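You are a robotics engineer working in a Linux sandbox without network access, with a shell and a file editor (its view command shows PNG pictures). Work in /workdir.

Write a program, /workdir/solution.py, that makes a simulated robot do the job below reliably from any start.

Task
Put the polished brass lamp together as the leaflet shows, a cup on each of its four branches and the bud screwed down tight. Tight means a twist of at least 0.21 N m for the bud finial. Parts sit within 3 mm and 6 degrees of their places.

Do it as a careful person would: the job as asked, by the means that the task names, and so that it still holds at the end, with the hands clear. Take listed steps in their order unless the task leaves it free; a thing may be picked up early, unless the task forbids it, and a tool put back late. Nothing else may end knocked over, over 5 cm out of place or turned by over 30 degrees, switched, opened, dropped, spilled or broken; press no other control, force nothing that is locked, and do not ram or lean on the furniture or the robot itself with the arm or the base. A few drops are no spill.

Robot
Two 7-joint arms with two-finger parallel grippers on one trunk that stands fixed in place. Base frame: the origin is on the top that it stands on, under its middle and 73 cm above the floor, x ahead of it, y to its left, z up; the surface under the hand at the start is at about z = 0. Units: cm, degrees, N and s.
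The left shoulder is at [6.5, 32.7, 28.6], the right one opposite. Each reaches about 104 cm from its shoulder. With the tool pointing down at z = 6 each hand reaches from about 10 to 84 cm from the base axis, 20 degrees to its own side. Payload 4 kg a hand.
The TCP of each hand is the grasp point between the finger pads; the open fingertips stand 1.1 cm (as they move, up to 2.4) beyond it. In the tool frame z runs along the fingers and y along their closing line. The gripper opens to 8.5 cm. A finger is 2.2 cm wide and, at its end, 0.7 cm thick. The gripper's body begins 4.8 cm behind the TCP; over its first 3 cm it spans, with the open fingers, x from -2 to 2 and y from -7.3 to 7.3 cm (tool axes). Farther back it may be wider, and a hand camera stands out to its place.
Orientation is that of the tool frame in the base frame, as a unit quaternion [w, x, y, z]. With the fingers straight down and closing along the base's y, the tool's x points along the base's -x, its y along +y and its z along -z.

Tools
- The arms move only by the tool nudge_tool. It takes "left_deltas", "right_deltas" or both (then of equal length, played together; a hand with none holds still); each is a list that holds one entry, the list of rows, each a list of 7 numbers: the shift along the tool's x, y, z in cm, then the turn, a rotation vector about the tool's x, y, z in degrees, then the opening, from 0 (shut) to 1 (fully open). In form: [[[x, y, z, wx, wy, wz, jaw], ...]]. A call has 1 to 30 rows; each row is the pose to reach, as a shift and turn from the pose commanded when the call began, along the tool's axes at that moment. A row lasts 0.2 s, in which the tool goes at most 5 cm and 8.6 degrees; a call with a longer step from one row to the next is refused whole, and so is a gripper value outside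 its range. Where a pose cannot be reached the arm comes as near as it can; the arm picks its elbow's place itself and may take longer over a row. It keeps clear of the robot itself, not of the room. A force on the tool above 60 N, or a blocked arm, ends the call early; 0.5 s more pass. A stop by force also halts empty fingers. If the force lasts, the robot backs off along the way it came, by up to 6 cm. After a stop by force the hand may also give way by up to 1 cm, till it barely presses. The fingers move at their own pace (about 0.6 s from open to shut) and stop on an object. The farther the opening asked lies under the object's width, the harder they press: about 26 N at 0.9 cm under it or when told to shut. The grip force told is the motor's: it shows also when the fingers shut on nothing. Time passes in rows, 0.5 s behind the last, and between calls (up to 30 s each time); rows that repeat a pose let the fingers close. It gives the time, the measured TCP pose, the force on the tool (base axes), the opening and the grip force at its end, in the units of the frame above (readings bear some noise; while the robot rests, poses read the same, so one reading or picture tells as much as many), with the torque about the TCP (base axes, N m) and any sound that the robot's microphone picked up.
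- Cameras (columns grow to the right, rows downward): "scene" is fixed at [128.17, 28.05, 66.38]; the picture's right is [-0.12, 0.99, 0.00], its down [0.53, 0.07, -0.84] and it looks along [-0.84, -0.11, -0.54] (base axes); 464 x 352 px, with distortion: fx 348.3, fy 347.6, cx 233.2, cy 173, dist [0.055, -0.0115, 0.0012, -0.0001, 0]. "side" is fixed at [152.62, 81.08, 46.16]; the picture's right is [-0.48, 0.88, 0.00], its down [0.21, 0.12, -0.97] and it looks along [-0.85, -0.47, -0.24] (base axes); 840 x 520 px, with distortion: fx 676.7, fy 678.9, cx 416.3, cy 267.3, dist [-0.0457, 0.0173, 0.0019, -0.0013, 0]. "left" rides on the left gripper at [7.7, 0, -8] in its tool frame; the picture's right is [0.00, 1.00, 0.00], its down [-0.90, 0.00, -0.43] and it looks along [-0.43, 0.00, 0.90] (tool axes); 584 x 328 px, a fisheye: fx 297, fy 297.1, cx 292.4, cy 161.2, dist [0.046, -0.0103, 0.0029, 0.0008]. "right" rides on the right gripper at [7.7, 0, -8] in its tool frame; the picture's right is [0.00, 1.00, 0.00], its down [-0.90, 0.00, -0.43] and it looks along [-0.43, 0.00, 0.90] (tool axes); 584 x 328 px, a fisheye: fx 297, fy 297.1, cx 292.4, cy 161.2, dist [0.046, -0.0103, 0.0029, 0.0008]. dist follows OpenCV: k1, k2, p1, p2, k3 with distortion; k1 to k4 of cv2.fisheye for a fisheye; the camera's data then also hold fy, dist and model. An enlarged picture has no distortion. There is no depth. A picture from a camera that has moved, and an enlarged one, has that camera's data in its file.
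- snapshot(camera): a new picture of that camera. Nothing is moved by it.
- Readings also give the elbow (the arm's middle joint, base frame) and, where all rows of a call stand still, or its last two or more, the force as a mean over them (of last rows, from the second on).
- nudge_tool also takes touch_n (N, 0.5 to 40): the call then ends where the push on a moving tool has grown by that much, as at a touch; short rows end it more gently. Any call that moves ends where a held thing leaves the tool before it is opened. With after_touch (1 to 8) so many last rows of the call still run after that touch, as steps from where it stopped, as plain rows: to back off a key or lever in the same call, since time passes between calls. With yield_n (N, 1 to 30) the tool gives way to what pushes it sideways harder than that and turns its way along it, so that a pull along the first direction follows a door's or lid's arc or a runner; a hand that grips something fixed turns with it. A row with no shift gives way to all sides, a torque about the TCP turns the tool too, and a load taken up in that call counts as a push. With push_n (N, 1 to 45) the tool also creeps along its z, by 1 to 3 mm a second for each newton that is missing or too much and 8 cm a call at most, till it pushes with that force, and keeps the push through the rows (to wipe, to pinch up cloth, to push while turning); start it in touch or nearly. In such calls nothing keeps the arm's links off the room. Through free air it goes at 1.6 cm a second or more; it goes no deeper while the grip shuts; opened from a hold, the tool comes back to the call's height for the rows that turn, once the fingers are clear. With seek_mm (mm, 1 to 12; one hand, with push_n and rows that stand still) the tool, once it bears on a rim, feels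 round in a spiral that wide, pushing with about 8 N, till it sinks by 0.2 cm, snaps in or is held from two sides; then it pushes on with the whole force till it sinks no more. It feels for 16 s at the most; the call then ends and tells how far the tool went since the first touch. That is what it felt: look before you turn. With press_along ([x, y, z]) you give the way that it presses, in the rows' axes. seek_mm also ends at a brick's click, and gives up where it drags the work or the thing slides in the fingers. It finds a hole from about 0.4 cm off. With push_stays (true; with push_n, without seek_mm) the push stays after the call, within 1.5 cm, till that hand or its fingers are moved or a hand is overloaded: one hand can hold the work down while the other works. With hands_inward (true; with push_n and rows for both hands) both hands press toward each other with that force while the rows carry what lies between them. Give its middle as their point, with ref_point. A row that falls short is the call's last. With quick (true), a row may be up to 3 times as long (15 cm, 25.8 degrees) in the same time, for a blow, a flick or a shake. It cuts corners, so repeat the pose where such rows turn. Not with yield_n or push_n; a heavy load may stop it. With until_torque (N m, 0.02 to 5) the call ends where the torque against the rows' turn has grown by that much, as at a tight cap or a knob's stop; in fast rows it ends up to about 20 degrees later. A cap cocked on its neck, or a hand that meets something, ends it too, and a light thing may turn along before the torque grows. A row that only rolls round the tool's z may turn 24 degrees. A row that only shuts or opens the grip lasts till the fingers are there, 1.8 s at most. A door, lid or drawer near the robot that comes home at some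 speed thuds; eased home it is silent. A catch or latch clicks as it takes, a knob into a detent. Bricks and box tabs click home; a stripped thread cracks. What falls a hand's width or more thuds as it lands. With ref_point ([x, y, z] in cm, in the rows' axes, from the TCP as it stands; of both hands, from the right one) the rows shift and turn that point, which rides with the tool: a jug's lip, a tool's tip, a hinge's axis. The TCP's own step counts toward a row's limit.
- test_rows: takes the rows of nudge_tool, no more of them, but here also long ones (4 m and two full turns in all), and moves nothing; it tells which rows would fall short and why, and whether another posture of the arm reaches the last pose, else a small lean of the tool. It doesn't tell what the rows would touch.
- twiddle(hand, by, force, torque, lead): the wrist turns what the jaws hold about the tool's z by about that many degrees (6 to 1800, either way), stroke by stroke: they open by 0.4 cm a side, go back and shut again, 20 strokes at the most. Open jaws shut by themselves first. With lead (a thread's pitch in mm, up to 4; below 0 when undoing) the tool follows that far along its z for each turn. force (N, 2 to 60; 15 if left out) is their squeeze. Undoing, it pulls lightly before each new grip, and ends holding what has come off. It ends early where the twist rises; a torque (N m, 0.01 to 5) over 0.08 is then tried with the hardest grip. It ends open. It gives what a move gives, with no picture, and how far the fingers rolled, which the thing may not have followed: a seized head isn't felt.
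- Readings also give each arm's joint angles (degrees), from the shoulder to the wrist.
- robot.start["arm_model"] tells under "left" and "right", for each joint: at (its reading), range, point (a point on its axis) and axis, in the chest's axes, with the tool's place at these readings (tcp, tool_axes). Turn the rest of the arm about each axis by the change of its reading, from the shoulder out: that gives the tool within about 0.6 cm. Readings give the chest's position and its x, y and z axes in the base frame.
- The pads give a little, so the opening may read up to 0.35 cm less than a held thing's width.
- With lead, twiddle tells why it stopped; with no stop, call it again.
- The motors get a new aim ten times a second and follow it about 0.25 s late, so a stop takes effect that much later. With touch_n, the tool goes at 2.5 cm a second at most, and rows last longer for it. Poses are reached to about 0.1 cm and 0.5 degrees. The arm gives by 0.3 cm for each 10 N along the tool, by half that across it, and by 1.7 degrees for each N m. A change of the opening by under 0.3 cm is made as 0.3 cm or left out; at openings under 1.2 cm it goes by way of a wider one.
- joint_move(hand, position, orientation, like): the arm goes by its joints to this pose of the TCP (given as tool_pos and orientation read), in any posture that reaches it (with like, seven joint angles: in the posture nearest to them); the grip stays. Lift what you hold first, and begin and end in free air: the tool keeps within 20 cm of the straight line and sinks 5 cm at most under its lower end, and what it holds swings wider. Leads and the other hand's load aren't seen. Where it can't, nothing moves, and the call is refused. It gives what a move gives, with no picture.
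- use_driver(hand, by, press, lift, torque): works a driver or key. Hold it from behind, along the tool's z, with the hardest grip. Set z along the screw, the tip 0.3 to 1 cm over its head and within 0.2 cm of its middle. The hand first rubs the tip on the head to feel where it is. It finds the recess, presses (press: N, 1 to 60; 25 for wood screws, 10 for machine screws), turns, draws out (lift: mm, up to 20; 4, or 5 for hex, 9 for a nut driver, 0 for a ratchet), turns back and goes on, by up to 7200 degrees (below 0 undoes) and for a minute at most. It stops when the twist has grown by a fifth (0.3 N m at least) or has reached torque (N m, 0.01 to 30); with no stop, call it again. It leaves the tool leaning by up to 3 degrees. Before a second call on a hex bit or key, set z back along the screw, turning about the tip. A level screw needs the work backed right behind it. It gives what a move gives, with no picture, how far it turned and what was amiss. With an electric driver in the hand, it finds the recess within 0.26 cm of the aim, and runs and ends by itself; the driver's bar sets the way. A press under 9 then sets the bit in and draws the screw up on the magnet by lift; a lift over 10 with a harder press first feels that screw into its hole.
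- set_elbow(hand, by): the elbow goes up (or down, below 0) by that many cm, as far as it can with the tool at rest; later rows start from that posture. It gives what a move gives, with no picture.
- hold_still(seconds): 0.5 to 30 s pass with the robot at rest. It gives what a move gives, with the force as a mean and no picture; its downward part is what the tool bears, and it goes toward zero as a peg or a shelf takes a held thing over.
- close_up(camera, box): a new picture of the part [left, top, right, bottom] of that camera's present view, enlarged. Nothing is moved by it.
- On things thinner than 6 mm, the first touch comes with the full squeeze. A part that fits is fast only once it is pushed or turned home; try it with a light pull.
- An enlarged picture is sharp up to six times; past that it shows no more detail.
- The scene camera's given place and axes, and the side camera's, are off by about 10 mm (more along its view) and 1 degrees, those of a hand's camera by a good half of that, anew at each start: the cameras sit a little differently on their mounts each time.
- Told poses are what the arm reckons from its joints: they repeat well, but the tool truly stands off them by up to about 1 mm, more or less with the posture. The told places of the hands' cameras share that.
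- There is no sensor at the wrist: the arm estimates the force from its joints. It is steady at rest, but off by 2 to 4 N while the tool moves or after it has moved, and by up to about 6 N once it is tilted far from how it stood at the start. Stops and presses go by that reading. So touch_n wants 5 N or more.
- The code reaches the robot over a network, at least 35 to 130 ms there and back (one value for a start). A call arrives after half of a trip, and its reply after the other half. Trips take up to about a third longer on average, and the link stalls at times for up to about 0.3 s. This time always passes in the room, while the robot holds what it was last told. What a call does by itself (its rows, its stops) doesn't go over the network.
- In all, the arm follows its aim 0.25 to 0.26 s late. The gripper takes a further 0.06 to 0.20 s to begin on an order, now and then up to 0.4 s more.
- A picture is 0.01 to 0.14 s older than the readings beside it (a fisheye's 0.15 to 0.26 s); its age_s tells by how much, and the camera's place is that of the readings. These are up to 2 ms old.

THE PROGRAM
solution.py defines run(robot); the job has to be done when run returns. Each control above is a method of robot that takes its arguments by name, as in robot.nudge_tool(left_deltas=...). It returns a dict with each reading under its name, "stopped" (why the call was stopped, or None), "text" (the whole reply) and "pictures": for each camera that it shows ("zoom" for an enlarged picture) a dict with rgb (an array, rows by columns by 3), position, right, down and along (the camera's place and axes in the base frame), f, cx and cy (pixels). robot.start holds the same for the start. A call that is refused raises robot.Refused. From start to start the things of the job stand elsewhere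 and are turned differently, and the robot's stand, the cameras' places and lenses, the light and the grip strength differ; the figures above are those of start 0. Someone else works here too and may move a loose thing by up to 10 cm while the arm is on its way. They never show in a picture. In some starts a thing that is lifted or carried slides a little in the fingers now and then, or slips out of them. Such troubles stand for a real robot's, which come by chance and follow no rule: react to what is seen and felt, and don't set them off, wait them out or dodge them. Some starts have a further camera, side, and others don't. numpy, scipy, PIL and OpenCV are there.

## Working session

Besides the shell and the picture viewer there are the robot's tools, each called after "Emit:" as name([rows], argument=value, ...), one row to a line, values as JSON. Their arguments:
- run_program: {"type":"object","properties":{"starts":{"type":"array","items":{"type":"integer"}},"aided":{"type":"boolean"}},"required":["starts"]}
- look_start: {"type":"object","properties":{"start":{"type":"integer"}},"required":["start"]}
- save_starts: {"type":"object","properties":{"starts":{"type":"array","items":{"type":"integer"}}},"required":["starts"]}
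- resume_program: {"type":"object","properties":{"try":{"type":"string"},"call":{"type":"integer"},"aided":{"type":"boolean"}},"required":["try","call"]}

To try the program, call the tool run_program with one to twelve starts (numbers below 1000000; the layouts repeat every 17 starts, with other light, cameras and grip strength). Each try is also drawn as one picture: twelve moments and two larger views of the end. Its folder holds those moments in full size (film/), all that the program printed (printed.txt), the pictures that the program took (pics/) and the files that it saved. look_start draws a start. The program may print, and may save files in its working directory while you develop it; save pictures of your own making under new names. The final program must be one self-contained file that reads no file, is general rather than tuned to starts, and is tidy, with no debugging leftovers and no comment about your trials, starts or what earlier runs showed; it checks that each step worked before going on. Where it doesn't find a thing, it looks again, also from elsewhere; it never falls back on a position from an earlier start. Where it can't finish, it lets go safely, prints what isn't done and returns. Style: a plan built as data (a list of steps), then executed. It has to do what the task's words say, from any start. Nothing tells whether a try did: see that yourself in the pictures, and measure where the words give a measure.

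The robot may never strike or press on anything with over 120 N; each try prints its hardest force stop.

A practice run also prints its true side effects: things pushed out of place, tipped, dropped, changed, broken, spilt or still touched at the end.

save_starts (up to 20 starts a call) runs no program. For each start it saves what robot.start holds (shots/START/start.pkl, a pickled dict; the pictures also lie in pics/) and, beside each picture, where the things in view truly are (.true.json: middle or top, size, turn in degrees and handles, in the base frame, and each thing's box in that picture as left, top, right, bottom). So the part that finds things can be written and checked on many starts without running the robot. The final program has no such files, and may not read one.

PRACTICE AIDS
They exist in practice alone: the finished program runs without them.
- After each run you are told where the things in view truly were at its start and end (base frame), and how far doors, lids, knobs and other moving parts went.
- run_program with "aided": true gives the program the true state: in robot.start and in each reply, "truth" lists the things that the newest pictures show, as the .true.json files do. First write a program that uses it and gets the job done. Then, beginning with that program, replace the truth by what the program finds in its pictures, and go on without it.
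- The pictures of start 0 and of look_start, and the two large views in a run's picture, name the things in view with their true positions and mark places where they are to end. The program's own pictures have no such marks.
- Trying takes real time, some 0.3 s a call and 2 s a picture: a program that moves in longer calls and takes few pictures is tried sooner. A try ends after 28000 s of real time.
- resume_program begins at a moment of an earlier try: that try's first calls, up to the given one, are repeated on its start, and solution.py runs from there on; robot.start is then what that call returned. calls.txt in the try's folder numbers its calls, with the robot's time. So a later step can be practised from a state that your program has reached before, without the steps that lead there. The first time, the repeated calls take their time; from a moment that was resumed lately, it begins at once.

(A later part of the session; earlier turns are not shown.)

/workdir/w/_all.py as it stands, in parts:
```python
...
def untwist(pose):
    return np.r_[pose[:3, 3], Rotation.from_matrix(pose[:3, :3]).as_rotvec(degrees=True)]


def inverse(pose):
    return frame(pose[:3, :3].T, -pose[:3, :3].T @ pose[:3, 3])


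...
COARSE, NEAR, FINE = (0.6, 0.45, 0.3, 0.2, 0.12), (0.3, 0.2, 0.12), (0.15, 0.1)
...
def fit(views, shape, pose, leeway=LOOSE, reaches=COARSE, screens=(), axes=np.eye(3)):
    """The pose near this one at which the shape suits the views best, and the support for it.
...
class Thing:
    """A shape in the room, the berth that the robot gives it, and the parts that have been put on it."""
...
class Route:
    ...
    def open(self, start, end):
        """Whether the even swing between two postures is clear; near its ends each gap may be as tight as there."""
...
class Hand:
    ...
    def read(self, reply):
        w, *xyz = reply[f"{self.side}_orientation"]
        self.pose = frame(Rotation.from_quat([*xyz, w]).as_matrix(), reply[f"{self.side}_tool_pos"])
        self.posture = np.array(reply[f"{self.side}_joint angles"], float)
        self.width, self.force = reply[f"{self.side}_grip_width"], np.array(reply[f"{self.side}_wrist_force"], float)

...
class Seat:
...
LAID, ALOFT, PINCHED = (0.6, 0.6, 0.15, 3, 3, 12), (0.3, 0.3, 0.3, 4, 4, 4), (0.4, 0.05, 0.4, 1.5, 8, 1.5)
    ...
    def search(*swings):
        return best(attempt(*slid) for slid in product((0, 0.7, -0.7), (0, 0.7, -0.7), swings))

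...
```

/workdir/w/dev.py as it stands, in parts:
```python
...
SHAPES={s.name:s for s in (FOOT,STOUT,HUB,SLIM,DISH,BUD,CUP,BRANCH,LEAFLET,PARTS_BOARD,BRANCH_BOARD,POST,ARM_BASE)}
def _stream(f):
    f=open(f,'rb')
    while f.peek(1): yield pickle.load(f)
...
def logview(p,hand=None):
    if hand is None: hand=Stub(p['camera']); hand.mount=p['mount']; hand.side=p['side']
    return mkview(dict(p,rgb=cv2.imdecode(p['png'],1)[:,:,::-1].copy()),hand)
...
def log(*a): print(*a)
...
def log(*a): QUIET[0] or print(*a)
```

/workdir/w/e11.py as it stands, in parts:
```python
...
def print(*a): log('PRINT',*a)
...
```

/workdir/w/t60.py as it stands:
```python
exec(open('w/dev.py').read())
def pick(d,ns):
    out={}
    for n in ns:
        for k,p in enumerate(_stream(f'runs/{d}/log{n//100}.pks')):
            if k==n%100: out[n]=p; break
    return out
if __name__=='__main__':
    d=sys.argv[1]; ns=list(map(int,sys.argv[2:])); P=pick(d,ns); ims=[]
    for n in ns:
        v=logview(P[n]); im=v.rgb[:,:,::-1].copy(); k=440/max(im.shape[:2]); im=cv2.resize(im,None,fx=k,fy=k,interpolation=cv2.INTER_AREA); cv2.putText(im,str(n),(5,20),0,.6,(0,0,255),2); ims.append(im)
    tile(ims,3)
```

View /workdir/w/m.png

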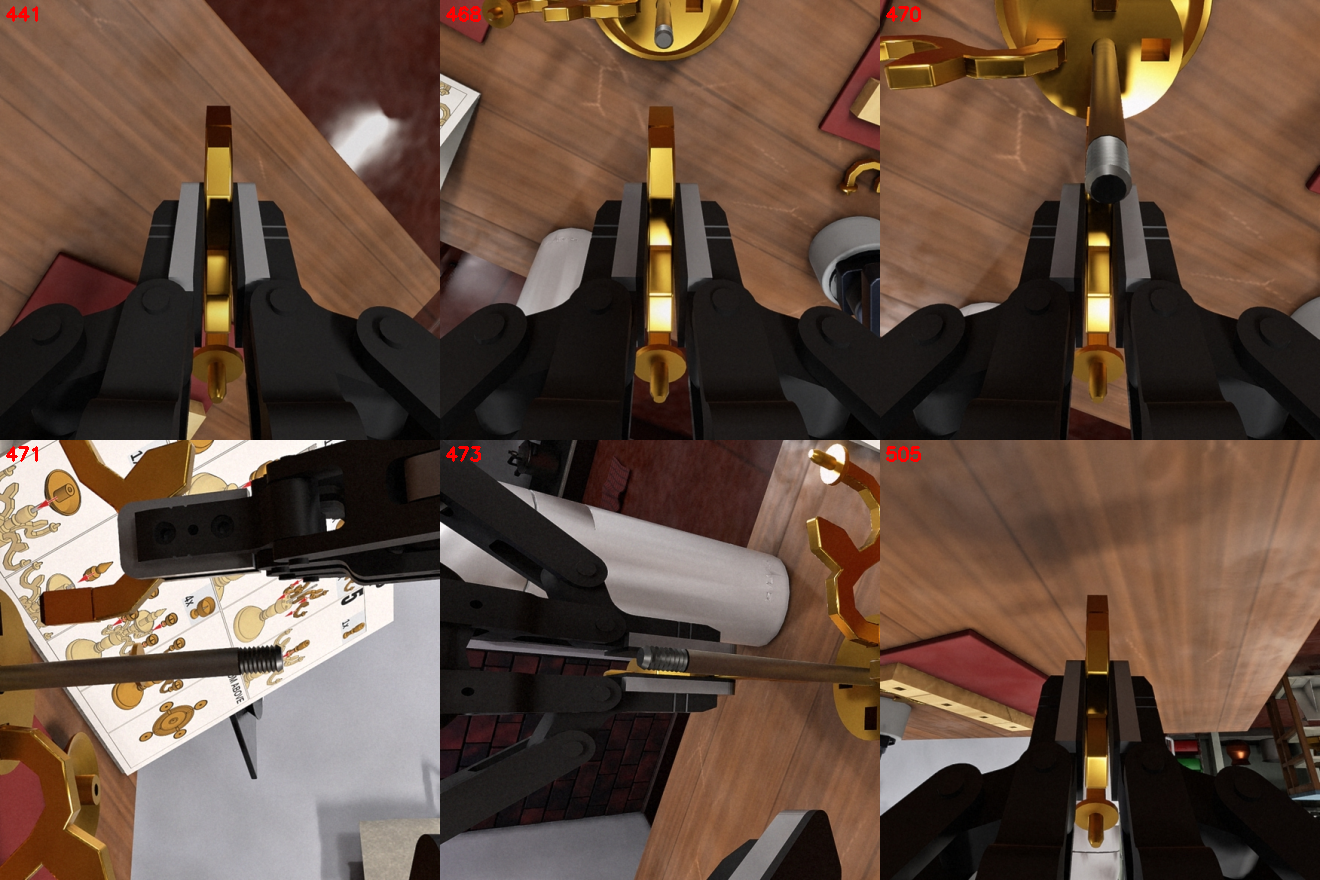

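```bash
cd /workdir && cat src/d_vision.py; grep -a -B12 -A3 'did not find its way' runs/025_start13/trace.txt | head -5;  awk '/^STEP branch 2/,/^STEP branch 3/' runs/025_start13/trace.txt | grep -aE 'measure|locate|short|TROUBLE|take' | cut -c1-150
```

```text
# --------------------------------------------------------------------------------------------------- seeing

def ramp(x, zero, one):
    return np.clip((x - zero) / (one - zero), 0, 1)


def tints(rgb):
    """Brightness, and the logarithms of green over red and of blue over green."""
    logs = np.log(cv2.GaussianBlur(rgb.astype(np.float32), (0, 0), 0.8) + 6)
    return np.exp(logs[..., 0]) - 6, logs[..., 1] - logs[..., 0], logs[..., 2] - logs[..., 1]


def brassy(rgb):
    """How much each pixel looks like brass: poor in blue, or a glint, or mirroring the red board."""
    red, green, blue = tints(rgb)
    glint = ramp(red, 238, 250) * ramp(green, -0.1, -0.05)
    mirror = ramp(green, -0.65, -0.85) * ramp(blue, -0.2, -0.35)
    return np.maximum(ramp(blue, -0.48, -0.66), np.maximum(glint, mirror))


def stitched(pictures, f=540, size=(1020, 780)):
    """One wide picture out of enlarged ones that were taken from the same place."""
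    rgb, centre = np.zeros((*size[::-1], 3), np.uint8), np.array(size) / 2
    for p in pictures:
        scale = f / p["f"]
        warp = np.c_[np.eye(2) * scale, centre - 0.5 - (np.array([p["cx"], p["cy"]]) - 0.5) * scale]
        cv2.warpAffine(p["rgb"], warp, size, rgb, cv2.INTER_CUBIC, cv2.BORDER_TRANSPARENT)
    return dict(pictures[0], rgb=rgb, f=f, cx=centre[0], cy=centre[1])


def told_camera(picture):
    axes = np.column_stack([picture[k] for k in ("right", "down", "along")])
    return frame(Rotation.from_matrix(axes).as_matrix(), picture["position"])


class View:
    """An undistorted picture of a hand's camera, whose pose is the told one times the correction of its mount."""

    def __init__(self, picture, hand):
        self.told, self.hand, self.width = told_camera(picture), hand, round(hand.width, 1)
        self.rgb, self.f = picture["rgb"], picture["f"]
        self.centre = np.array([picture["cx"], picture["cy"]]) - 0.5
        self.size = np.array(self.rgb.shape[1::-1])
        logs = np.log(self.rgb.astype(np.float32) + 16)
        layers = [(logs.mean(2) - 2.7) * 88, (logs[..., 1] - logs[..., 0] + 2) * 88,
                  (logs[..., 2] - logs[..., 1] + 2.3) * 88, brassy(self.rgb) * 255]
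        self.levels = [cv2.GaussianBlur(np.clip(np.dstack(layers), 0, 255).astype(np.uint8), (0, 0), 0.8)]
        for _ in range(3):
            self.levels.append(cv2.pyrDown(self.levels[-1]))

    @property
    def pose(self):
        return self.told @ self.hand.mount

    @property
    def tool(self):
        return self.told @ inverse(self.hand.camera)

    @property
    def fingers(self):
        """The fingers' shape, and their pose in the camera's frame."""
        return fingers(self.width), inverse(self.hand.camera @ self.hand.mount)

    def project(self, points):
        """Pixels of points that are given in the camera's frame."""
        return points[..., :2] / np.maximum(points[..., 2:], 1e-3) * self.f + self.centre

    def pixels(self, points):
        return self.project(apply(inverse(self.pose), points))

    def holds(self, pixels, border=0):
        return np.all((pixels >= border) & (pixels <= self.size - 1 - border), axis=-1)

    def sample(self, pixels, level=0):
        return cv2.remap(self.levels[level], (pixels / 2 ** level).astype(np.float32), None, cv2.INTER_LINEAR,
                         borderMode=cv2.BORDER_REPLICATE).astype(np.float32)


class Probe:
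    """Short lines across a shape's expected edges in one view, and the picture's edges along them."""

    def __init__(self, view, shape, relative, reach, screens=()):
        eye = inverse(relative)[:3, 3]
        points, tangents, out, rim = shape.edges(eye)
        at = view.project(apply(relative, points))
        keep = view.holds(at, 4)
        for other, pose in screens:
            there = inverse(pose) @ relative
            keep[keep] = ~other.hides(apply(there, points[keep] + 0.1 * out[keep]), apply(there, eye), 0.05)
        keep &= abs(np.sum(tangents * unit(eye - points), axis=1)) < 0.95
        self.view, self.points, self.count = view, points[keep], int(keep.sum())
        if not self.count:
            return
        at, rim = at[keep], rim[keep, None]
        along = unit(view.project(apply(relative, self.points + 0.02 * tangents[keep])) - at)
        self.across = along[:, ::-1] * (1, -1)
        outward = view.project(apply(relative, self.points + 0.02 * out[keep])) - at
        self.across *= np.where(np.sum(outward * self.across, axis=1) < 0, -1, 1)[:, None]
        self.at, self.pixel = at, np.median(apply(relative, self.points)[:, 2]) / view.f
        level = int(np.clip(np.log2(max(reach / 12, 0.022) / self.pixel + 1e-9) + 0.3, 0, 3))
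        self.grain = self.pixel * 2 ** level
        half = int(reach / self.grain) + 4
        steps = np.arange(-half, half + 1.0)
        lines = at[:, None] + steps[:, None] * self.across[:, None] * 2 ** level
        left, middle, right = (view.sample(lines + s * along[:, None] * 2 ** level, level) for s in (-1.5, 0, 1.5))
        colour = (left + middle + right) / 3
        slope = np.linalg.norm(colour[:, 2:, :3] - colour[:, :-2, :3], axis=2)
        askew = np.linalg.norm(left[:, 1:-1, :3] - right[:, 1:-1, :3], axis=2)
        before, here, after = slope[:, 1:-3], slope[:, 2:-2], slope[:, 3:-1]
        peak = (here > before) & (here >= after)
        bend = np.where(peak, before - 2 * here + after, -1)
        self.offsets = (steps[3:-3] + 0.5 * peak * (before - after) / bend) * self.grain
        strength = np.maximum(here - askew[:, 2:-2], 0) ** 2
        inside, outside = colour[:, 1:-5, 3] / 255, colour[:, 5:-1, 3] / 255
        fitting = np.where(rim, np.clip(0.6 + 0.6 * (inside - outside), 0.05, 1), 0.7)
        self.weights = peak * strength / (strength + 8 ** 2) * fitting

    def moved(self, relative):
        """How far each edge point goes along its line when the shape takes this pose."""
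        return np.sum((self.view.project(apply(relative, self.points)) - self.at) * self.across, axis=1) * self.pixel

    def match(self, moved, spread):
        """For each line the likely place of its edge, and how well the picture bears it out."""
        likely = self.weights * np.exp(-0.5 * ((self.offsets - moved[:, None]) / max(spread, 0.8 * self.grain)) ** 2)
        sharp = likely ** 2
        return np.sum(sharp * self.offsets, axis=1) / (sharp.sum(1) + 1e-12), likely.max(1)


def adjust(sights, leeway, reaches):
    """Fit unknowns x, about 0 within the leeway, so that the edges of shapes meet those in pictures.

    sights(x) lists (view, shape, its pose in the camera's frame, things that may hide it). Gives x and the
    mean support of the edges, from 0 to 1.
    """
    leeway = np.asarray(leeway, float)
    x, support = np.zeros(len(leeway)), 0.0
    for reach in reaches:
        probes = [Probe(view, shape, relative, reach, screens) for view, shape, relative, screens in sights(x)]
        used = [k for k, probe in enumerate(probes) if probe.count]
        if sum(probe.count for probe in probes) < 12:
            return x, 0.0
        varied = [sights(x + 1e-3 * e) for e in np.eye(len(x))]
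        slopes = [np.column_stack([probes[k].moved(v[k][2]) / 1e-3 for v in varied]) for k in used]
        step = np.zeros(len(x))
        for spread in reach * np.array([0.6, 0.45, 0.33, 0.25, 0.2, 0.2]):
            normal, pull, supports = np.diag(leeway ** -2), -x * leeway ** -2, []
            for k, slope in zip(used, slopes):
                place, trust = probes[k].match(slope @ step, spread)
                weight = trust / (trust + 0.25) / (3 * max(spread, probes[k].grain)) ** 2
                normal, pull = normal + (slope.T * weight) @ slope, pull + slope.T @ (weight * place)
                supports.append(trust)
            step = np.linalg.solve(normal, pull)
        x, support = x + step, np.concatenate(supports).mean()
    return x, support


COARSE, NEAR, FINE = (0.6, 0.45, 0.3, 0.2, 0.12), (0.3, 0.2, 0.12), (0.15, 0.1)
LOOSE, ASKEW = (1, 1, 1, 20, 20, 20), (0.2, 0.2, 0.2, 0.4, 0.4, 0.4)     # the leeway of a part; of a view
SEEN = 0.25     # the support from which a thing counts as being where it was fitted


def fit(views, shape, pose, leeway=LOOSE, reaches=COARSE, screens=(), axes=np.eye(3)):
    """The pose near this one at which the shape suits the views best, and the support for it.

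    The leeway is that of shifts along the axes and of turns about them, through the shape's middle.
    """
    pivot = frame(axes, apply(pose, shape.middle))
    rest, backs = inverse(pivot) @ pose, [inverse(view.pose) for view in views]
    hiding = [[view.fingers, *((thing.shape, back @ thing.pose) for thing in screens)]
              for view, back in zip(views, backs)]

    def sights(x):
        place = pivot @ twist(x) @ rest
        return [(view, shape, back @ place, hide) for view, back, hide in zip(views, backs, hiding)]

    x, support = adjust(sights, leeway, reaches)
    return pivot @ twist(x) @ rest, support


def best(fits):
    """Of pairs of a pose and its support, the one that is borne out best."""
    return max(fits, key=lambda entry: entry[1])


def by_sockets(views, pose, screens):
    """The hub's pose turned so that its sockets meet those that the views show."""
    turned, support = best(fit(views, MOUTHS, pose @ turn(yaw * Z), (0.05, 0.05, 0.05, 0.1, 0.1, 4), NEAR, screens,
                               pose[:3, :3]) for yaw in range(-45, 45, 9))
    return turned if support > SEEN else pose


   #325 625s/957 nudge l [-0.01, -0.04, 0.01, 0.0, 0.0, 0.0, 0.0]  -> [33.58, 7.33, 17.39] F [-1.4, -0.9, -0.8] w 0.8 
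   #326 626s/960 nudge l [2.17, 0.02, 2.49, 0.0, -0.0, 0.0, 0.0] {'touch_n': 6} -> [33.59, 7.33, 17.36] F [-2.7, 0.4, -0.2] w 0.8 stopped in row 2 (left hand): TOUCH; 
      short 2.34
   #327 627s/962 nudge l [-0.2, -0.33, 0.09, -0.04, 0.08, -0.06, 0.0]  -> [33.61, 7.79, 17.41] F [-0.7, -2.5, -1.7] w 0.8 
   #328 628s/963 nudge l [0.01, 0.08, -0.01, 0.0, 0.0, 0.0, 0.0]  -> [33.61, 7.75, 17.44] F [-0.9, -2.4, -1.8] w 0.8 
   take right (29.27 -5.32 0.47) z[0.02 1.00 -0.04] x[-0.98 0.03 0.18] lean 90 w 5.18 cost 12.8 tool [-0.18 -0.04 -0.98]
      locate branch [ 0.    0.19  0.02  0.56  0.09 -0.83] support 0.63 brass 0.92 [29.31 -5.29  0.66] v 64
      locate branch [ 0.02  0.1   0.    0.23 -0.03  0.18] support 0.57 brass 0.92 [29.3  -5.28  0.65] v 65
      measure branch [ 0.04 -0.11 -0.1   0.48 -0.43  0.4 ] support 0.61 [29.21 -5.26  7.58] v 66
      measure branch [ 0.01 -0.01  0.09 -0.32  0.37 -0.09] support 0.56 [51.56  2.92 19.83] v 67
      locate branch [-0.21 -0.08  0.1   0.15  0.76  0.34] support 0.53 brass 0.83 [51.75  3.03 19.81] v 68
      locate branch [-0.03  0.03  0.07 -0.04  0.57 -0.18] support 0.49 brass 0.80 [51.81  3.05 19.86] v 69
      measure branch [ 0.2  -0.01  0.15  0.11 -2.59  0.26] support 0.47 [51.76  2.98 19.58] v 70
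      measure branch [-0.24 -0.01 -0.03  0.16  2.34 -0.05] support 0.55 [35.44  6.56 25.54] v 71
      locate foot [-0.02  0.07  0.    0.02  0.04  0.2 ] support 0.51 brass 0.83 [37.19  5.66  0.05] v 72
      locate hub [ 0.1   0.1   0.01  0.06 -0.11 -0.01] support 0.58 brass 0.90 [37.15  5.75  9.41] v 72
      measure branch [-0.22 -0.01 -0.04 -0.33 41.16  0.66] support 0.32 [36.83  5.88 17.46] v 73
      locate hub [-0.16 -0.03  0.06 -0.04 -0.   -0.06] support 0.58 brass 0.92 [37.1   5.6   9.47] v 76
      locate hub [ 0.04  0.01 -0.01  0.04 -0.02  0.02] support 0.60 brass 0.89 [37.1   5.63  9.46] v 74
      locate hub [-0.04  0.05 -0.05 -0.02  0.04 -0.02] support 0.61 brass 0.93 [37.03  5.58  9.42] v 76
      locate branch [-0.17  0.04 -0.17  2.19  2.09 -0.16] support 0.05 brass 0.31 [37.02  5.72 17.44] v 76
      short 2.35
      short 2.33
      short 2.33
      short 2.36
      short 2.34
      short 2.35
      short 2.35
TROUBLE the branch did not find its way in
      measure branch [-0.87 -0.03 -0.67 -0.41 15.79 -0.84] support 0.42 [ 43.04 -13.85  10.65] v 82
      locate branch [-0.22 -0.02  0.    0.16  1.31  0.02] support 0.29 brass 0.49 [ 43.02 -13.95   3.8 ] v 83
   take left (43.02 -13.95 3.80) z[-0.21 -0.05 0.98] x[-0.94 -0.25 -0.22] lean 0 w 0.7 cost 5.7 tool [ 0.21  0.05 -0.98]
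      locate branch [ 0.56  0.07  0.16 -1.22  0.77 -0.26] support 0.17 brass 0.48 [ 42.47 -14.17   3.83] v 84
TROUBLE the branch is not where it was
   take left (37.82 -15.41 1.86) z[-0.20 -0.05 0.98] x[-0.94 -0.25 -0.21] lean 0 w 0.7 cost 5.9 tool [ 0.2   0.05 -0.98]
      locate branch [ 0.04  0.02 -0.03  0.51 -1.55  0.1 ] support 0.53 brass 0.91 [ 37.79 -15.44   1.82] v 87
      locate branch [-0.02  0.01  0.08  0.07 -0.25  0.02] support 0.52 brass 0.93 [ 37.8  -15.44   1.81] v 88
      measure branch [ 0.07 -0.04 -0.08 -0.36 -0.42 -0.36] support 0.55 [ 37.81 -15.41   8.83] v 89
      measure branch [-0.02 -0.02  0.   -0.11  0.27 -0.06] support 0.55 [35.44  6.61 25.39] v 90
      locate foot [-0.04  0.13  0.01 -0.   -0.01  0.06] support 0.59 brass 0.81 [37.13  5.62  0.01] v 91
      locate hub [-0.13  0.03 -0.01 -0.08 -0.1   0.6 ] support 0.59 brass 0.90 [36.94  5.66  9.39] v 91
      measure branch [ 0.02  0.01 -0.02 -0.07 -0.07 -0.06] support 0.38 [35.28  6.58 15.1 ] v 92
      locate hub [ 0.05 -0.2   0.08 -0.32 -0.32 -0.23] support 0.60 brass 0.92 [37.14  5.61  9.47] v 95
      locate hub [-0.03  0.15 -0.06  0.06  0.01  0.  ] support 0.63 brass 0.93 [37.    5.66  9.4 ] v 93
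      locate hub [ 0.02 -0.01 -0.02  0.08 -0.07  0.  ] support 0.67 brass 0.92 [37.15  5.62  9.44] v 95
      locate branch [ 0.12  0.15  0.2  -0.64  1.33 -0.84] support 0.48 brass 0.91 [35.11  6.51 15.31] v 95
      short 0.05
      locate hub [ 0.06 -0.   -0.03  0.01  0.01 -0.02] support 0.63 brass 0.92 [37.17  5.65  9.44] v 96
      locate branch [ 0.01 -0.01 -0.04 -0.05  0.17  0.34] support 0.53 brass 0.95 [35.46  6.56 11.67] v 96
      locate hub [ 0.05 -0.01 -0.02  0.02  0.   -0.01] support 0.64 brass 0.93 [37.17  5.65  9.44] v 97
      locate branch [ 0.02 -0.    0.01 -0.4   0.34  0.08] support 0.57 brass 0.93 [35.46  6.57 11.67] v 97
```

```bash
cd /workdir && cat > w/t61.py <<'E'
exec(open('w/t60.py').read().split("if __name__")[0])
import re
for d in sys.argv[1:]:
    ms=[(int(l.split()[-1]),l.strip()) for l in open(f'runs/{d}/trace.txt',errors='ignore') if l.startswith('      measure')]
    want={n:l for n,l in ms}
    for f in sorted(glob.glob(f'runs/{d}/log*.pks')):
        base=100*int(re.search(r'log(\d+)',f).group(1))
        for k,p in enumerate(_stream(f)):
            n=base+k
            if n not in want: continue
            old=float(re.search(r'support ([\d.]+)',want[n]).group(1))
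            v=logview(p); sh=SHAPES[p['held'][0]]; pose=p['T']@p['held'][1]
            scr=[Thing(SHAPES[a],b) for a,b in p['things'] if a in SHAPES and not np.allclose(b,pose,atol=1e-3) and a in('foot','stout stem','hub','slim stem','dish','bud','branch','cup')]
            q,s=fit([v],sh,pose,PINCHED,COARSE,scr,axes=p['T'][:3,:3])
            q0,s0=fit([v],sh,pose,PINCHED,COARSE,axes=p['T'][:3,:3])
            if s<.4 or s0<.36 or abs(s0-old)>.02: print(d[4:],n,sh.name,'bare %.2f screened %.2f'%(s0,s),untwist(inverse(p['T'])@q@inverse(p['held'][1])).round(2),'| was',want[n].split(sh.name)[1].split('support')[0],old)
E
OMP_NUM_THREADS=1 python w/t61.py 025_start2 025_start13 025_start14 025_start4 025_start9 025_start3 025_start8 025_start16 025_start24
```

```text
start2 470 branch bare 0.30 screened 0.40 [ 0.15 -0.02  0.06 -0.15 -1.3  -0.21] | was  [-0.17  0.02 -0.97 -0.21 43.78  0.91]  0.34
start2 505 branch bare 0.34 screened 0.30 [ 0.13 -0.   -0.03  0.09 -1.73  0.17] | was  [ 0.14 -0.01 -0.04 -0.17 -1.69  0.56]  0.34
start13 41 hub bare 0.69 screened 0.62 [-0.32  0.03  0.32  0.16 -0.05  0.18] | was  [-0.34  0.03  0.34  0.07  0.03  0.08]  0.71
start13 73 branch bare 0.28 screened 0.46 [ 0.05 -0.    0.12 -0.09 -1.84  0.1 ] | was  [-0.22 -0.01 -0.04 -0.33 41.16  0.66]  0.32
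start13 82 branch bare 0.34 screened 0.32 [ 0.2   0.02  0.09  0.39 -2.5  -0.95] | was  [-0.87 -0.03 -0.67 -0.41 15.79 -0.84]  0.42
start13 92 branch bare 0.42 screened 0.45 [ 0.01  0.01 -0.01 -0.15 -0.13 -0.1 ] | was  [ 0.02  0.01 -0.02 -0.07 -0.07 -0.06]  0.38
start14 88 branch bare 0.52 screened 0.49 [-0.12 -0.06  0.09 -1.17  1.25 -0.52] | was  [-0.09 -0.06  0.1  -1.72  0.53 -0.5 ]  0.5
start14 89 branch bare 0.46 screened 0.52 [ 0.   -0.03  0.49 -0.39  0.41 -1.4 ] | was  [-1.09 -0.07  0.18 -1.31 16.63 -1.67]  0.54
start4 51 branch bare 0.37 screened 0.38 [-0.   -0.01 -0.02 -0.01 -0.08  0.07] | was  [-0.   -0.01 -0.01  0.05  0.03  0.04]  0.39
start4 94 branch bare 0.39 screened 0.38 [ 0.03  0.01 -0.05  0.2  -0.24 -0.55] | was  [ 0.02  0.02 -0.02  0.25 -0.12 -0.58]  0.38
start4 101 branch bare 0.39 screened 0.40 [ 0.18  0.09 -0.05  1.23 -1.14 -0.02] | was  [ 0.18  0.08 -0.05  1.23 -1.13 -0.03]  0.4
start4 121 dish bare 0.46 screened 0.46 [ 0.01 -0.01 -0.01  0.08  0.15  0.  ] | was  [ 0.03 -0.   -0.05 -0.06  0.45 -0.  ]  0.42
start9 120 dish bare 0.40 screened 0.40 [-0.02 -0.01 -0.06 -0.9   0.41 -0.01] | was  [-0.01 -0.01 -0.06 -0.88  0.19 -0.01]  0.42
start9 122 dish bare 0.40 screened 0.40 [-0.04 -0.    0.02 -0.36  0.7  -0.  ] | was  [-0.04 -0.    0.02 -0.39  0.64 -0.  ]  0.4
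start16 56 branch bare 0.58 screened 0.57 [ 0.12  0.07  0.05  0.53 -1.41  0.4 ] | was  [ 0.06  0.06  0.09  0.42 -1.58  0.32]  0.53
start16 88 branch bare 0.44 screened 0.47 [-0.14 -0.05 -0.07 -0.19  1.87 -0.43] | was  [-0.14 -0.05 -0.07 -0.07  1.93 -0.4 ]  0.47
start16 107 dish bare 0.51 screened 0.00 [-0.06  0.06  0.1   0.43 -0.06 -0.11] | was  [-0.03  0.16  0.09  0.88 -1.4  -0.23]  0.51
```

```bash
cd /workdir && awk '/^STEP branch 4/,/^STEP slim/' runs/025_start4/trace.txt | grep -aE 'measure|locate|short|TROUBLE|take|home|push|seated' | cut -c1-130 | tail -22; echo; awk '/^STEP cup 2/,/^STEP cup 3/' runs/025_start9/trace.txt | grep -aE 'measure|locate|short|TROUBLE|take|home|push|seated|lamp|crown' | cut -c1-130 | head -14; echo;  awk '/^STEP branch 3/,/^STEP slim/' runs/025_start14/trace.txt | grep -aE 'TROUBLE|take|seated|lamp|crown|REFUSED|foot|hub.*\[.*[0-9][0-9]\.' | cut -c1-150 | grep -av 'locate hub' | head -40
```

```text
      locate branch [ 0.03  0.08  0.   -0.62  1.1   0.08] support 0.54 brass 0.83 [34.58  2.07 35.34] v 91
      locate branch [ 0.01 -0.02 -0.03 -0.17 -0.34  0.08] support 0.55 brass 0.86 [34.58  2.06 35.3 ] v 92
      measure branch [ 0.08 -0.01 -0.16 -0.51 -0.41  0.36] support 0.53 [34.47  2.11 35.41] v 93
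      measure branch [ 0.02  0.02 -0.02  0.25 -0.12 -0.58] support 0.38 [ 28.69 -20.46  25.44] v 94
      locate foot [-0.04 -0.02 -0.   -0.04  0.02 -0.46] support 0.50 brass 0.80 [ 28.14 -18.64   0.01] v 95
      locate hub [-0.04  0.1  -0.01  0.07 -0.04  0.61] support 0.37 brass 0.87 [ 28.11 -18.53   9.42] v 95
      measure branch [-0.01 -0.    0.06 -0.18  0.21 -0.08] support 0.42 [ 28.55 -20.33  15.07] v 96
      locate hub [ 0.1  -0.08  0.05  0.1  -0.02  0.11] support 0.33 brass 0.86 [ 28.23 -18.58   9.47] v 99
      locate hub [-0.17  0.11 -0.07  0.04  0.05 -0.01] support 0.42 brass 0.91 [ 28.05 -18.52   9.4 ] v 97
      locate hub [ 0.02  0.16 -0.06  0.16 -0.    0.01] support 0.34 brass 0.87 [ 28.21 -18.42   9.4 ] v 99
      locate branch [-0.13  0.21 -0.1   0.06 -1.29 -0.96] support 0.25 brass 0.92 [ 28.72 -20.15  14.96] v 99
      short 0.02
      locate hub [-0.    0.06  0.01  0.01 -0.02  0.  ] support 0.35 brass 0.73 [ 28.22 -18.52   9.48] v 100
      locate branch [ 0.   -0.03 -0.09 -0.26 -0.04  0.25] support 0.23 brass 0.93 [ 28.72 -20.46  11.6 ] v 100
      measure branch [ 0.18  0.08 -0.05  1.23 -1.13 -0.03] support 0.40 [ 28.76 -20.57  11.79] v 101
      home? [0.16 0.12]
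      locate hub [-0.02  0.08 -0.04  0.05  0.01 -0.01] support 0.31 brass 0.78 [ 28.2  -18.5    9.43] v 102
      locate branch [-0.   -0.06 -0.13 -0.22  0.14 -0.33] support 0.25 brass 0.94 [ 28.65 -20.42  11.54] v 102
      home? False
TROUBLE the branch is not seen on its seat
      locate branch [ 0.12 -0.02 -0.03 -0.32  0.53 -0.61] support 0.48 brass 0.70 [ 28.72 -20.53  11.64] v 104
   seated [ 0.12 -0.02 -0.03 -0.32  0.53 -0.61]

   take left (15.32 -14.38 0.00) z[0.00 -0.00 1.00] x[1.00 0.00 -0.00] lean 0 w 4.3 cost 1.6 tool [-0.  0. -1.]
      locate cup [ 0.04 -0.04  0.01  0.11 -0.   -0.  ] support 0.69 brass 0.87 [ 15.36 -14.41   0.01] v 154
      locate cup [-0.    0.    0.    0.15  0.02 -0.  ] support 0.69 brass 0.86 [ 15.36 -14.41   0.  ] v 155
      measure cup [ 0.04  0.04 -0.    0.4   0.02 -0.  ] support 0.67 [ 15.34 -14.43   6.98] v 156
      measure cup [ 0.01 -0.03 -0.02 -0.19  0.02  0.  ] support 0.69 [16.9  6.1 23.7] v 157
      locate foot [0. 0. 0. 0. 0. 0.] support 0.00 brass 0.00 [23.49 -0.28  0.04] v 158
TROUBLE the foot is not where it was
      lamp support 0.31 (23.52 -0.27 0.05) z[0.00 -0.00 1.00] x[1.00 -0.04 -0.00]
      crown [ 0.06  0.03 -0.06  0.51 -0.42  0.81] support 0.42 v 163
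      measure cup [-0.01  0.03  0.02  0.08 -0.11 -0.  ] support 0.68 [16.91  6.14 23.65] v 164
      locate foot [-0.11  0.1   0.   -0.   -0.    0.01] support 0.56 brass 0.92 [23.42 -0.17  0.05] v 165
      locate branch [-0.04  0.03  0.   -0.14  0.13  0.09] support 0.60 brass 0.88 [22.06  1.08 11.66] v 165
      measure cup [-0.03 -0.06 -0.02 -0.17 -0.04 -0.  ] support 0.66 [16.84  6.21 16.91] v 166
      locate branch [ 0.09 -0.14 -0.24  0.78  0.45 -0.1 ] support 0.51 brass 0.94 [22.09  1.25 11.42] v 169

   take left (-2.74 -18.95 1.09) z[0.84 -0.37 0.40] x[0.32 0.93 0.19] lean 90 w 5.18 cost 12.4 tool [ 0.45  0.03 -0.89]
TROUBLE the left arm has no way to its grip
   take left (-2.74 -18.95 1.09) z[0.84 -0.37 0.40] x[0.32 0.93 0.19] lean 90 w 5.18 cost 12.4 tool [ 0.45  0.03 -0.89]
TROUBLE the left arm has no way to its grip
   take left (-2.74 -18.95 1.09) z[0.84 -0.37 0.40] x[0.32 0.93 0.19] lean 75 w 1.02 cost 14.3 tool [ 0.21  0.13 -0.97]
      locate foot [ 0.06 -0.11 -0.   -0.02 -0.   -0.2 ] support 0.57 brass 0.78 [25.24 12.69 -0.02] v 90
PRINT branch 3: the branch or the lamp has shifted
TROUBLE the branch or the lamp has shifted
   take left (43.96 3.59 2.38) z[-0.11 -0.16 0.98] x[-0.51 -0.84 -0.19] lean 20 w 0.7 cost 10.6 tool [ 0.28  0.43 -0.86]
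TROUBLE the branch has shifted
   take left (44.33 3.80 1.94) z[-0.12 -0.19 0.98] x[-0.52 -0.82 -0.22] lean 20 w 0.7 cost 10.7 tool [ 0.29  0.46 -0.84]
      locate foot [-0.21  0.02  0.   -0.04  0.   -0.31] support 0.58 brass 0.80 [25.04 12.71 -0.02] v 99
   seated [0. 0. 0. 0. 0. 0.]
   take left (4.97 -16.85 2.53) z[-0.14 -0.28 0.95] x[-0.41 -0.86 -0.31] lean 20 w 0.7 cost 35.4 tool [-0.01 -0.03 -1.  ]
   take left (40.97 4.26 2.42) z[0.05 -0.22 0.97] x[0.25 -0.94 -0.23] lean 10 w 0.7 cost 14.0 tool [-0.09  0.38 -0.92]
TROUBLE the branch has shifted
   take right (41.16 3.73 2.06) z[0.06 -0.23 0.97] x[0.24 -0.94 -0.24] lean 20 w 0.7 cost 14.1 tool [-0.14  0.54 -0.83]
      locate foot [ 0.21 -0.01 -0.   -0.01  0.   -0.08] support 0.58 brass 0.77 [25.25 12.7  -0.02] v 116
   seated [0. 0. 0. 0. 0. 0.]
```

```bash
cd /workdir && awk '/^STEP branch 3/,/^STEP branch 4/' runs/025_start14/trace.txt | grep -aE 'measure|locate|short|TROUBLE|take|home|push|seated|lamp|crown' | cut -c1-130 | head -30; python w/t60.py 025_start14 87 88 89 90 91 92
```

```text
   take left (-2.74 -18.95 1.09) z[0.84 -0.37 0.40] x[0.32 0.93 0.19] lean 90 w 5.18 cost 12.4 tool [ 0.45  0.03 -0.89]
TROUBLE the left arm has no way to its grip
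   take left (-2.74 -18.95 1.09) z[0.84 -0.37 0.40] x[0.32 0.93 0.19] lean 90 w 5.18 cost 12.4 tool [ 0.45  0.03 -0.89]
TROUBLE the left arm has no way to its grip
   take left (-2.74 -18.95 1.09) z[0.84 -0.37 0.40] x[0.32 0.93 0.19] lean 75 w 1.02 cost 14.3 tool [ 0.21  0.13 -0.97]
      locate branch [ 0.01 -0.02  0.02 -0.36 -0.38  0.75] support 0.60 brass 0.93 [ -2.72 -18.95   1.08] v 82
      locate branch [-0.   -0.04 -0.02  0.09  0.01 -0.  ] support 0.57 brass 0.93 [ -2.71 -18.94   1.06] v 83
      measure branch [ 0.1   0.02 -0.14  0.56 -1.48  0.86] support 0.57 [ -2.72 -18.96   8.22] v 84
      measure branch [ 0.04  0.03  0.19  0.66 -1.78  0.32] support 0.57 [50.08  0.62 23.66] v 85
      locate branch [-0.02  0.05  0.13  1.73 -0.58 -0.52] support 0.50 brass 0.78 [49.88  0.36 23.73] v 86
      locate branch [ 0.12 -0.   -0.22  0.11 -0.43  0.01] support 0.48 brass 0.74 [49.8   0.6  23.75] v 87
      measure branch [-0.09 -0.06  0.1  -1.72  0.53 -0.5 ] support 0.50 [49.79  0.69 23.74] v 88
      measure branch [-1.09 -0.07  0.18 -1.31 16.63 -1.67] support 0.54 [24.35 10.32 26.39] v 89
      locate foot [ 0.06 -0.11 -0.   -0.02 -0.   -0.2 ] support 0.57 brass 0.78 [25.24 12.69 -0.02] v 90
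      locate hub [ 0.07  0.16  0.   -0.   -0.02  0.58] support 0.57 brass 0.91 [25.09 12.72  9.27] v 90
PRINT branch 3: the branch or the lamp has shifted
TROUBLE the branch or the lamp has shifted
      measure branch [ 0.07 -0.02 -0.08 -0.37  2.61 -0.28] support 0.55 [43.99  3.55  9.09] v 91
      locate branch [-0.19 -0.1  -0.03  0.95 -0.61 -1.55] support 0.44 brass 0.77 [43.96  3.59  2.38] v 92
   take left (43.96 3.59 2.38) z[-0.11 -0.16 0.98] x[-0.51 -0.84 -0.19] lean 20 w 0.7 cost 10.6 tool [ 0.28  0.43 -0.86]
      locate branch [-0.16  0.24 -0.04 -0.12  2.26 -0.77] support 0.51 brass 0.89 [44.24  3.61  2.38] v 93
      locate branch [-0.15 -0.03 -0.28 -0.34 -0.32  0.1 ] support 0.46 brass 0.88 [44.33  3.8   2.13] v 94
TROUBLE the branch has shifted
   take left (44.33 3.80 1.94) z[-0.12 -0.19 0.98] x[-0.52 -0.82 -0.22] lean 20 w 0.7 cost 10.7 tool [ 0.29  0.46 -0.84]
      locate branch [-0.18 -0.07 -0.15  0.61 -1.57  0.32] support 0.55 brass 0.91 [44.38  4.01  1.84] v 95
      locate branch [-0.01  0.    0.09  0.06 -0.45 -0.  ] support 0.57 brass 0.92 [44.38  4.    1.86] v 96
      measure branch [ 0.1  -0.04 -0.05 -0.52 -1.7  -0.71] support 0.61 [44.3   4.01  8.71] v 97
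      measure branch [-0.02 -0.02 -0.02  0.01  0.16 -0.04] support 0.49 [24.62 10.82 25.39] v 98
      locate foot [-0.21  0.02  0.   -0.04  0.   -0.31] support 0.58 brass 0.80 [25.04 12.71 -0.02] v 99
      locate hub [-0.03  0.1   0.01 -0.01  0.03  0.06] support 0.61 brass 0.89 [24.78 12.76  9.28] v 99
```

View /workdir/w/m.png

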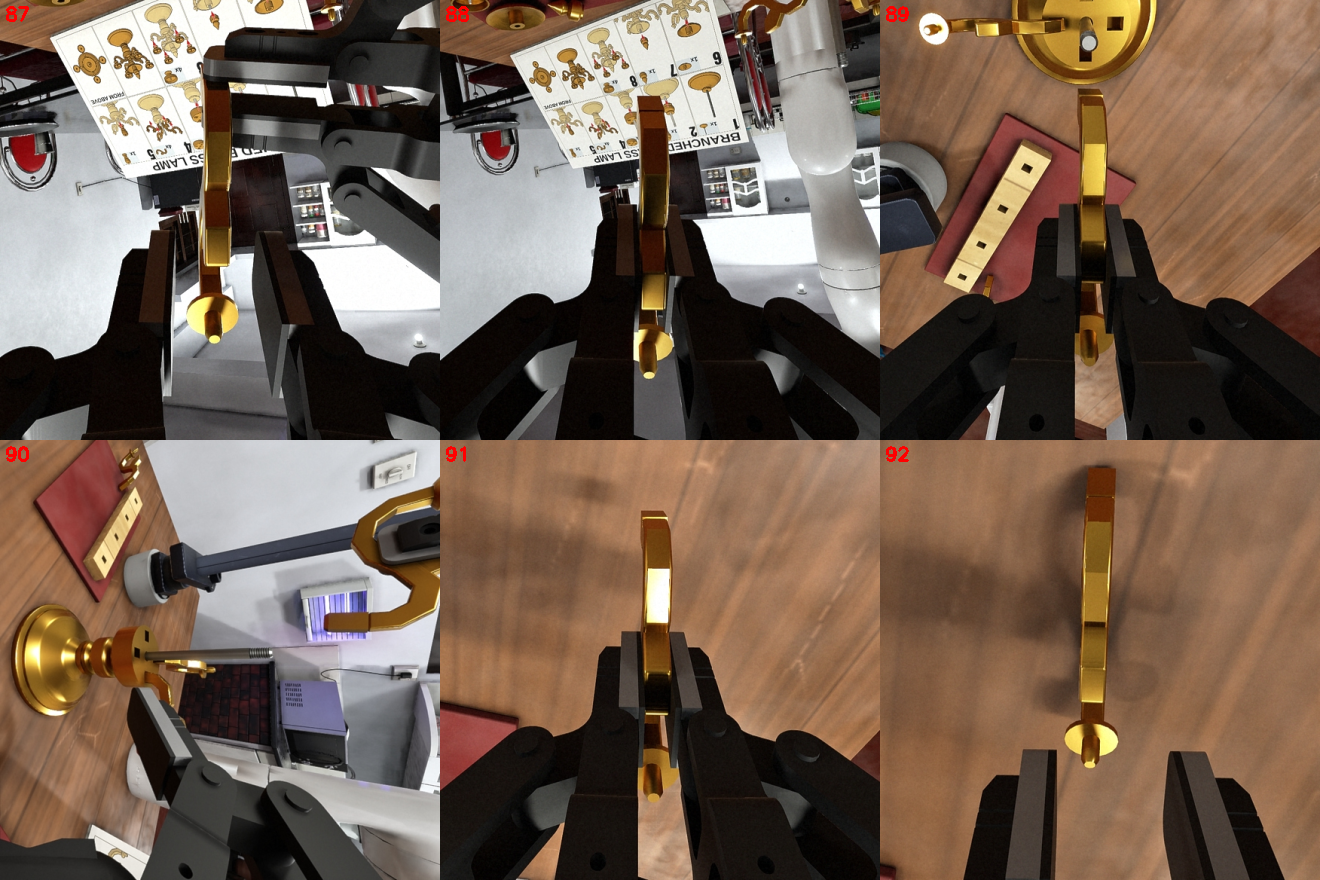

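```bash
cd /workdir && rm -rf w/src_ctx8 && cp -r src w/src_ctx8 && cat w/ed.py && cat src/e_room.py | sed -n 1,156p
```

```text
def sub(f,a,b,n=1):
    f='/workdir/src/'+f; s=open(f).read(); assert s.count(a)>=1,(f,a)
    if n==1: assert s.count(a)==1,(f,a,s.count(a))
    open(f,'w').write(s.replace(a,b))
def cut(f,a,b,new):
    "replace from the start of a up to the start of b (or the end)"
    f='/workdir/src/'+f; s=open(f).read(); i=s.index(a); j=s.index(b,i+1) if b else len(s)
    open(f,'w').write(s[:i]+new+s[j:])
# ----------------------------------------------------------------------------------------------------- room

LOW, HIGH = 8, 29       # floors for the hands: above the loose parts, and above all that is on the table
GRAZE, BERTH = 0.12, 0.25      # how near the fingers may come to the table or a board, and to other things


def dull(kind, *sizes, **options):
    return kind(*sizes, **{"step": 1.0, "brass": False, **options})


POST = Shape(
    "post",
    dull(Lathe, [(0, 0), (5, 0), (5, 5), (3.7, 5), (3.7, 10), (0, 10)]),
    dull(block, (-11.9, -3.5, 9.7), (7.3, 3.5, 12)),
    dull(Lathe, [(0, 0), (1.6, 0), (1.6, 90), (0, 90)], shift((-0.5, 0, 11)) @ turn(-14 * Y), step=2))
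ARM_BASE = Shape(
    "arm base",
    dull(Lathe, [(0, 0), (4.8, 0), (4.8, 16), (6.8, 22), (6.8, 34), (0, 36)]),
    dull(block, (-7.5, -2.8, 0), (0, 2.8, 13)))
PARTS_BOARD = Shape("parts board", dull(block, (-13, -14, 0), (13, 14, 0.8)))
BRANCH_BOARD = Shape("branch board", dull(block, (-8.5, -13, 0), (8.5, 13, 0.8)),
                     dull(block, (-5.6, -11.5, 0.8), (-1.9, 11.5, 2.6), step=0.6))
LEAFLET = Shape("leaflet", dull(Prism, [(0, 0), (19.3, 0), (15.25, 26.4)], 42))


@dataclass(eq=False)
class Thing:
    """A shape in the room, the berth that the robot gives it, and the parts that have been put on it."""
    shape: Shape
    pose: np.ndarray
    berth: float = BERTH
    riders: list = field(default_factory=list)
    sure: bool = True       # seen well enough to plan a grip on it

    def move(self, pose):
        for rider in self.riders:
            rider.move(pose @ inverse(self.pose) @ rider.pose)
        self.pose = pose

    @property
    def middle(self):
        return apply(self.pose, self.shape.middle)

    def distance(self, points):
        return self.shape.distance(apply(inverse(self.pose), points))

    @property
    def bounds(self):
        corners = apply(self.pose, self.shape.corners)
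        return corners.min(0), corners.max(0)


def merged(base, others):
    """A thing with others on it, as one shape that has its frame and its middle."""
    shape = Shape(base.shape.name, *(piece.moved(inverse(base.pose) @ thing.pose)
                                     for thing in (base, *others) for piece in thing.shape.pieces))
    shape.middle = base.shape.middle
    return shape


@dataclass
class Balls:
    """An obstacle made of spheres, as rows of x, y, z and radius."""
    rows: np.ndarray
    berth: float

    def distance(self, points):
        return np.concatenate([np.min(cdist(batch, self.rows[:, :3]) - self.rows[:, 3], axis=1)
                               for batch in np.array_split(points, len(points) // 1000 + 1)])

    @property
    def bounds(self):
        return (self.rows[:, :3] - self.rows[:, 3:]).min(0), (self.rows[:, :3] + self.rows[:, 3:]).max(0)


class Scene:
    """What is known to stand on the table. Until it has been looked over, the hands stay above a high floor."""

    def __init__(self):
        self.stand = [Thing(POST, np.eye(4), 0.5), *(Thing(ARM_BASE, shift((6, y, 0)), 0.5) for y in (33, -33))]
        self.fixtures, self.lamp, self.loose = [], [], []
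        self.floor, self.table = HIGH, None

    def ground(self, points):
        """The height of the table, or of the board, at each point."""
        level = np.atleast_2d(points) * (1, 1, 0) + 0.4 * Z
        return 0.8 * np.any([0 * level[:, 0], *(thing.distance(level) < 0 for thing in self.fixtures
                                               if thing.shape is not LEAFLET)], axis=0)

    def rested(self, shape, pose):
        """The pose set straight, if the part all but stands upright, and down on what is under it."""
        if shape is not BRANCH and angle(pose[:3, 2], Z) < 6:
            pose = tipped(pose, Z, shape.middle)
        skin = apply(pose, shape.skin)
        gap = np.percentile(skin[:, 2] - self.ground(skin), 0.2)
        return shift(-gap * Z) @ pose if abs(gap) < 0.4 else pose

    def things(self, *without):
        return [thing for thing in self.stand + self.fixtures + self.lamp + self.loose if thing not in without]


def placed(poses, spheres):
    """Spheres that ride on each of many poses."""
    centres = spheres[:, :3] @ np.swapaxes(poses[..., :3, :3], -1, -2) + poses[..., None, :3, 3]
    return np.concatenate([centres, np.broadcast_to(spheres[:, 3:], (*centres.shape[:-1], 1))], axis=-1)


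def gaps(spheres, obstacles, floor, enough=2.0):
    """For the floor and for each obstacle's berth, what is left of its distance to each set of spheres."""
    flat, count = spheres.reshape(-1, 4), spheres.shape[-2]
    table = np.full((1 + len(obstacles), len(flat) // count), float(enough))
    table[0] = np.minimum((flat[:, 2] - flat[:, 3]).reshape(-1, count).min(1) - floor, enough)
    reach = flat[:, 3] + enough
    lows, highs = (flat[:, :3].T - reach).copy(), (flat[:, :3].T + reach).copy()
    for row, obstacle in zip(table[1:], obstacles):
        low, high = obstacle.bounds + obstacle.berth * np.array([[-1], [1]])
        near = np.flatnonzero((lows[0] < high[0]) & (highs[0] > low[0]) & (lows[1] < high[1]) & (highs[1] > low[1])
                              & (lows[2] < high[2]) & (highs[2] > low[2]))
        if len(near):
            np.minimum.at(row, near // count, obstacle.distance(flat[near, :3]) - flat[near, 3] - obstacle.berth)
    return table.reshape(len(table), *spheres.shape[:-2])


def clearance(spheres, obstacles, floor=-np.inf):
    return gaps(spheres, obstacles, floor).min(0)


def chain(start, end, radius, count):
    return np.c_[np.linspace(start, end, count), np.full(count, radius)]


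@lru_cache(maxsize=128)
def hand_spheres(width):
    """The fingers, the gripper, its camera and the wrist, in the tool's frame."""
    y, tip = width / 2, fingertip(width)
    rim = [(0, 0), (0.7, 0), (0, 0.7), (1.15, 0.65), *product((0, 1.3), (1.4, 2.1, 2.9, 3.7))]
    knuckle = (4.5 + 0.141 * width, -5.3 - 0.36 * width)
    finger = [[(x, y + out, tip - back, 0) for x in (-1.1, -0.37, 0.37, 1.1) for out, back in rim]]
    for x in (-0.5, 0.5):
        finger += [chain((x, y + 1.5, tip - 4.8), (x, *knuckle), 1.4, 3), [(x, 1.2 + y / 2, -6.3, 1.4)]]
    finger = np.concatenate(finger)
    return np.concatenate([
        finger, finger * (1, -1, 1, 1),
        *(chain((x, -2.4, -5.9), (x, 2.4, -5.9), 1.1, 5) for x in (-1, 0, 1)),
        chain((0, 0, -10.6), (0, 0, -15), 3.9, 3), chain((0, 0, -18), (0, 0, -26), 4.7, 4), [(0, 0, -31, 5.8)],
        chain((-3.8, 0, -9), (-3.8, 0, -10.5), 1.9, 2), chain((4.5, 0, -11.5), (7.6, 0, -9.2), 2.2, 3),
        chain((5.3, -3, -14), (5.3, 3, -14), 2.3, 3)])


@lru_cache(maxsize=16)
def part_spheres(shape):
    """A thinned-out skin, for checking where a carried part passes."""
    _, first = np.unique(np.round(shape.skin / 0.7), axis=0, return_index=True)
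    return np.c_[shape.skin[first], np.zeros(len(first))]
```

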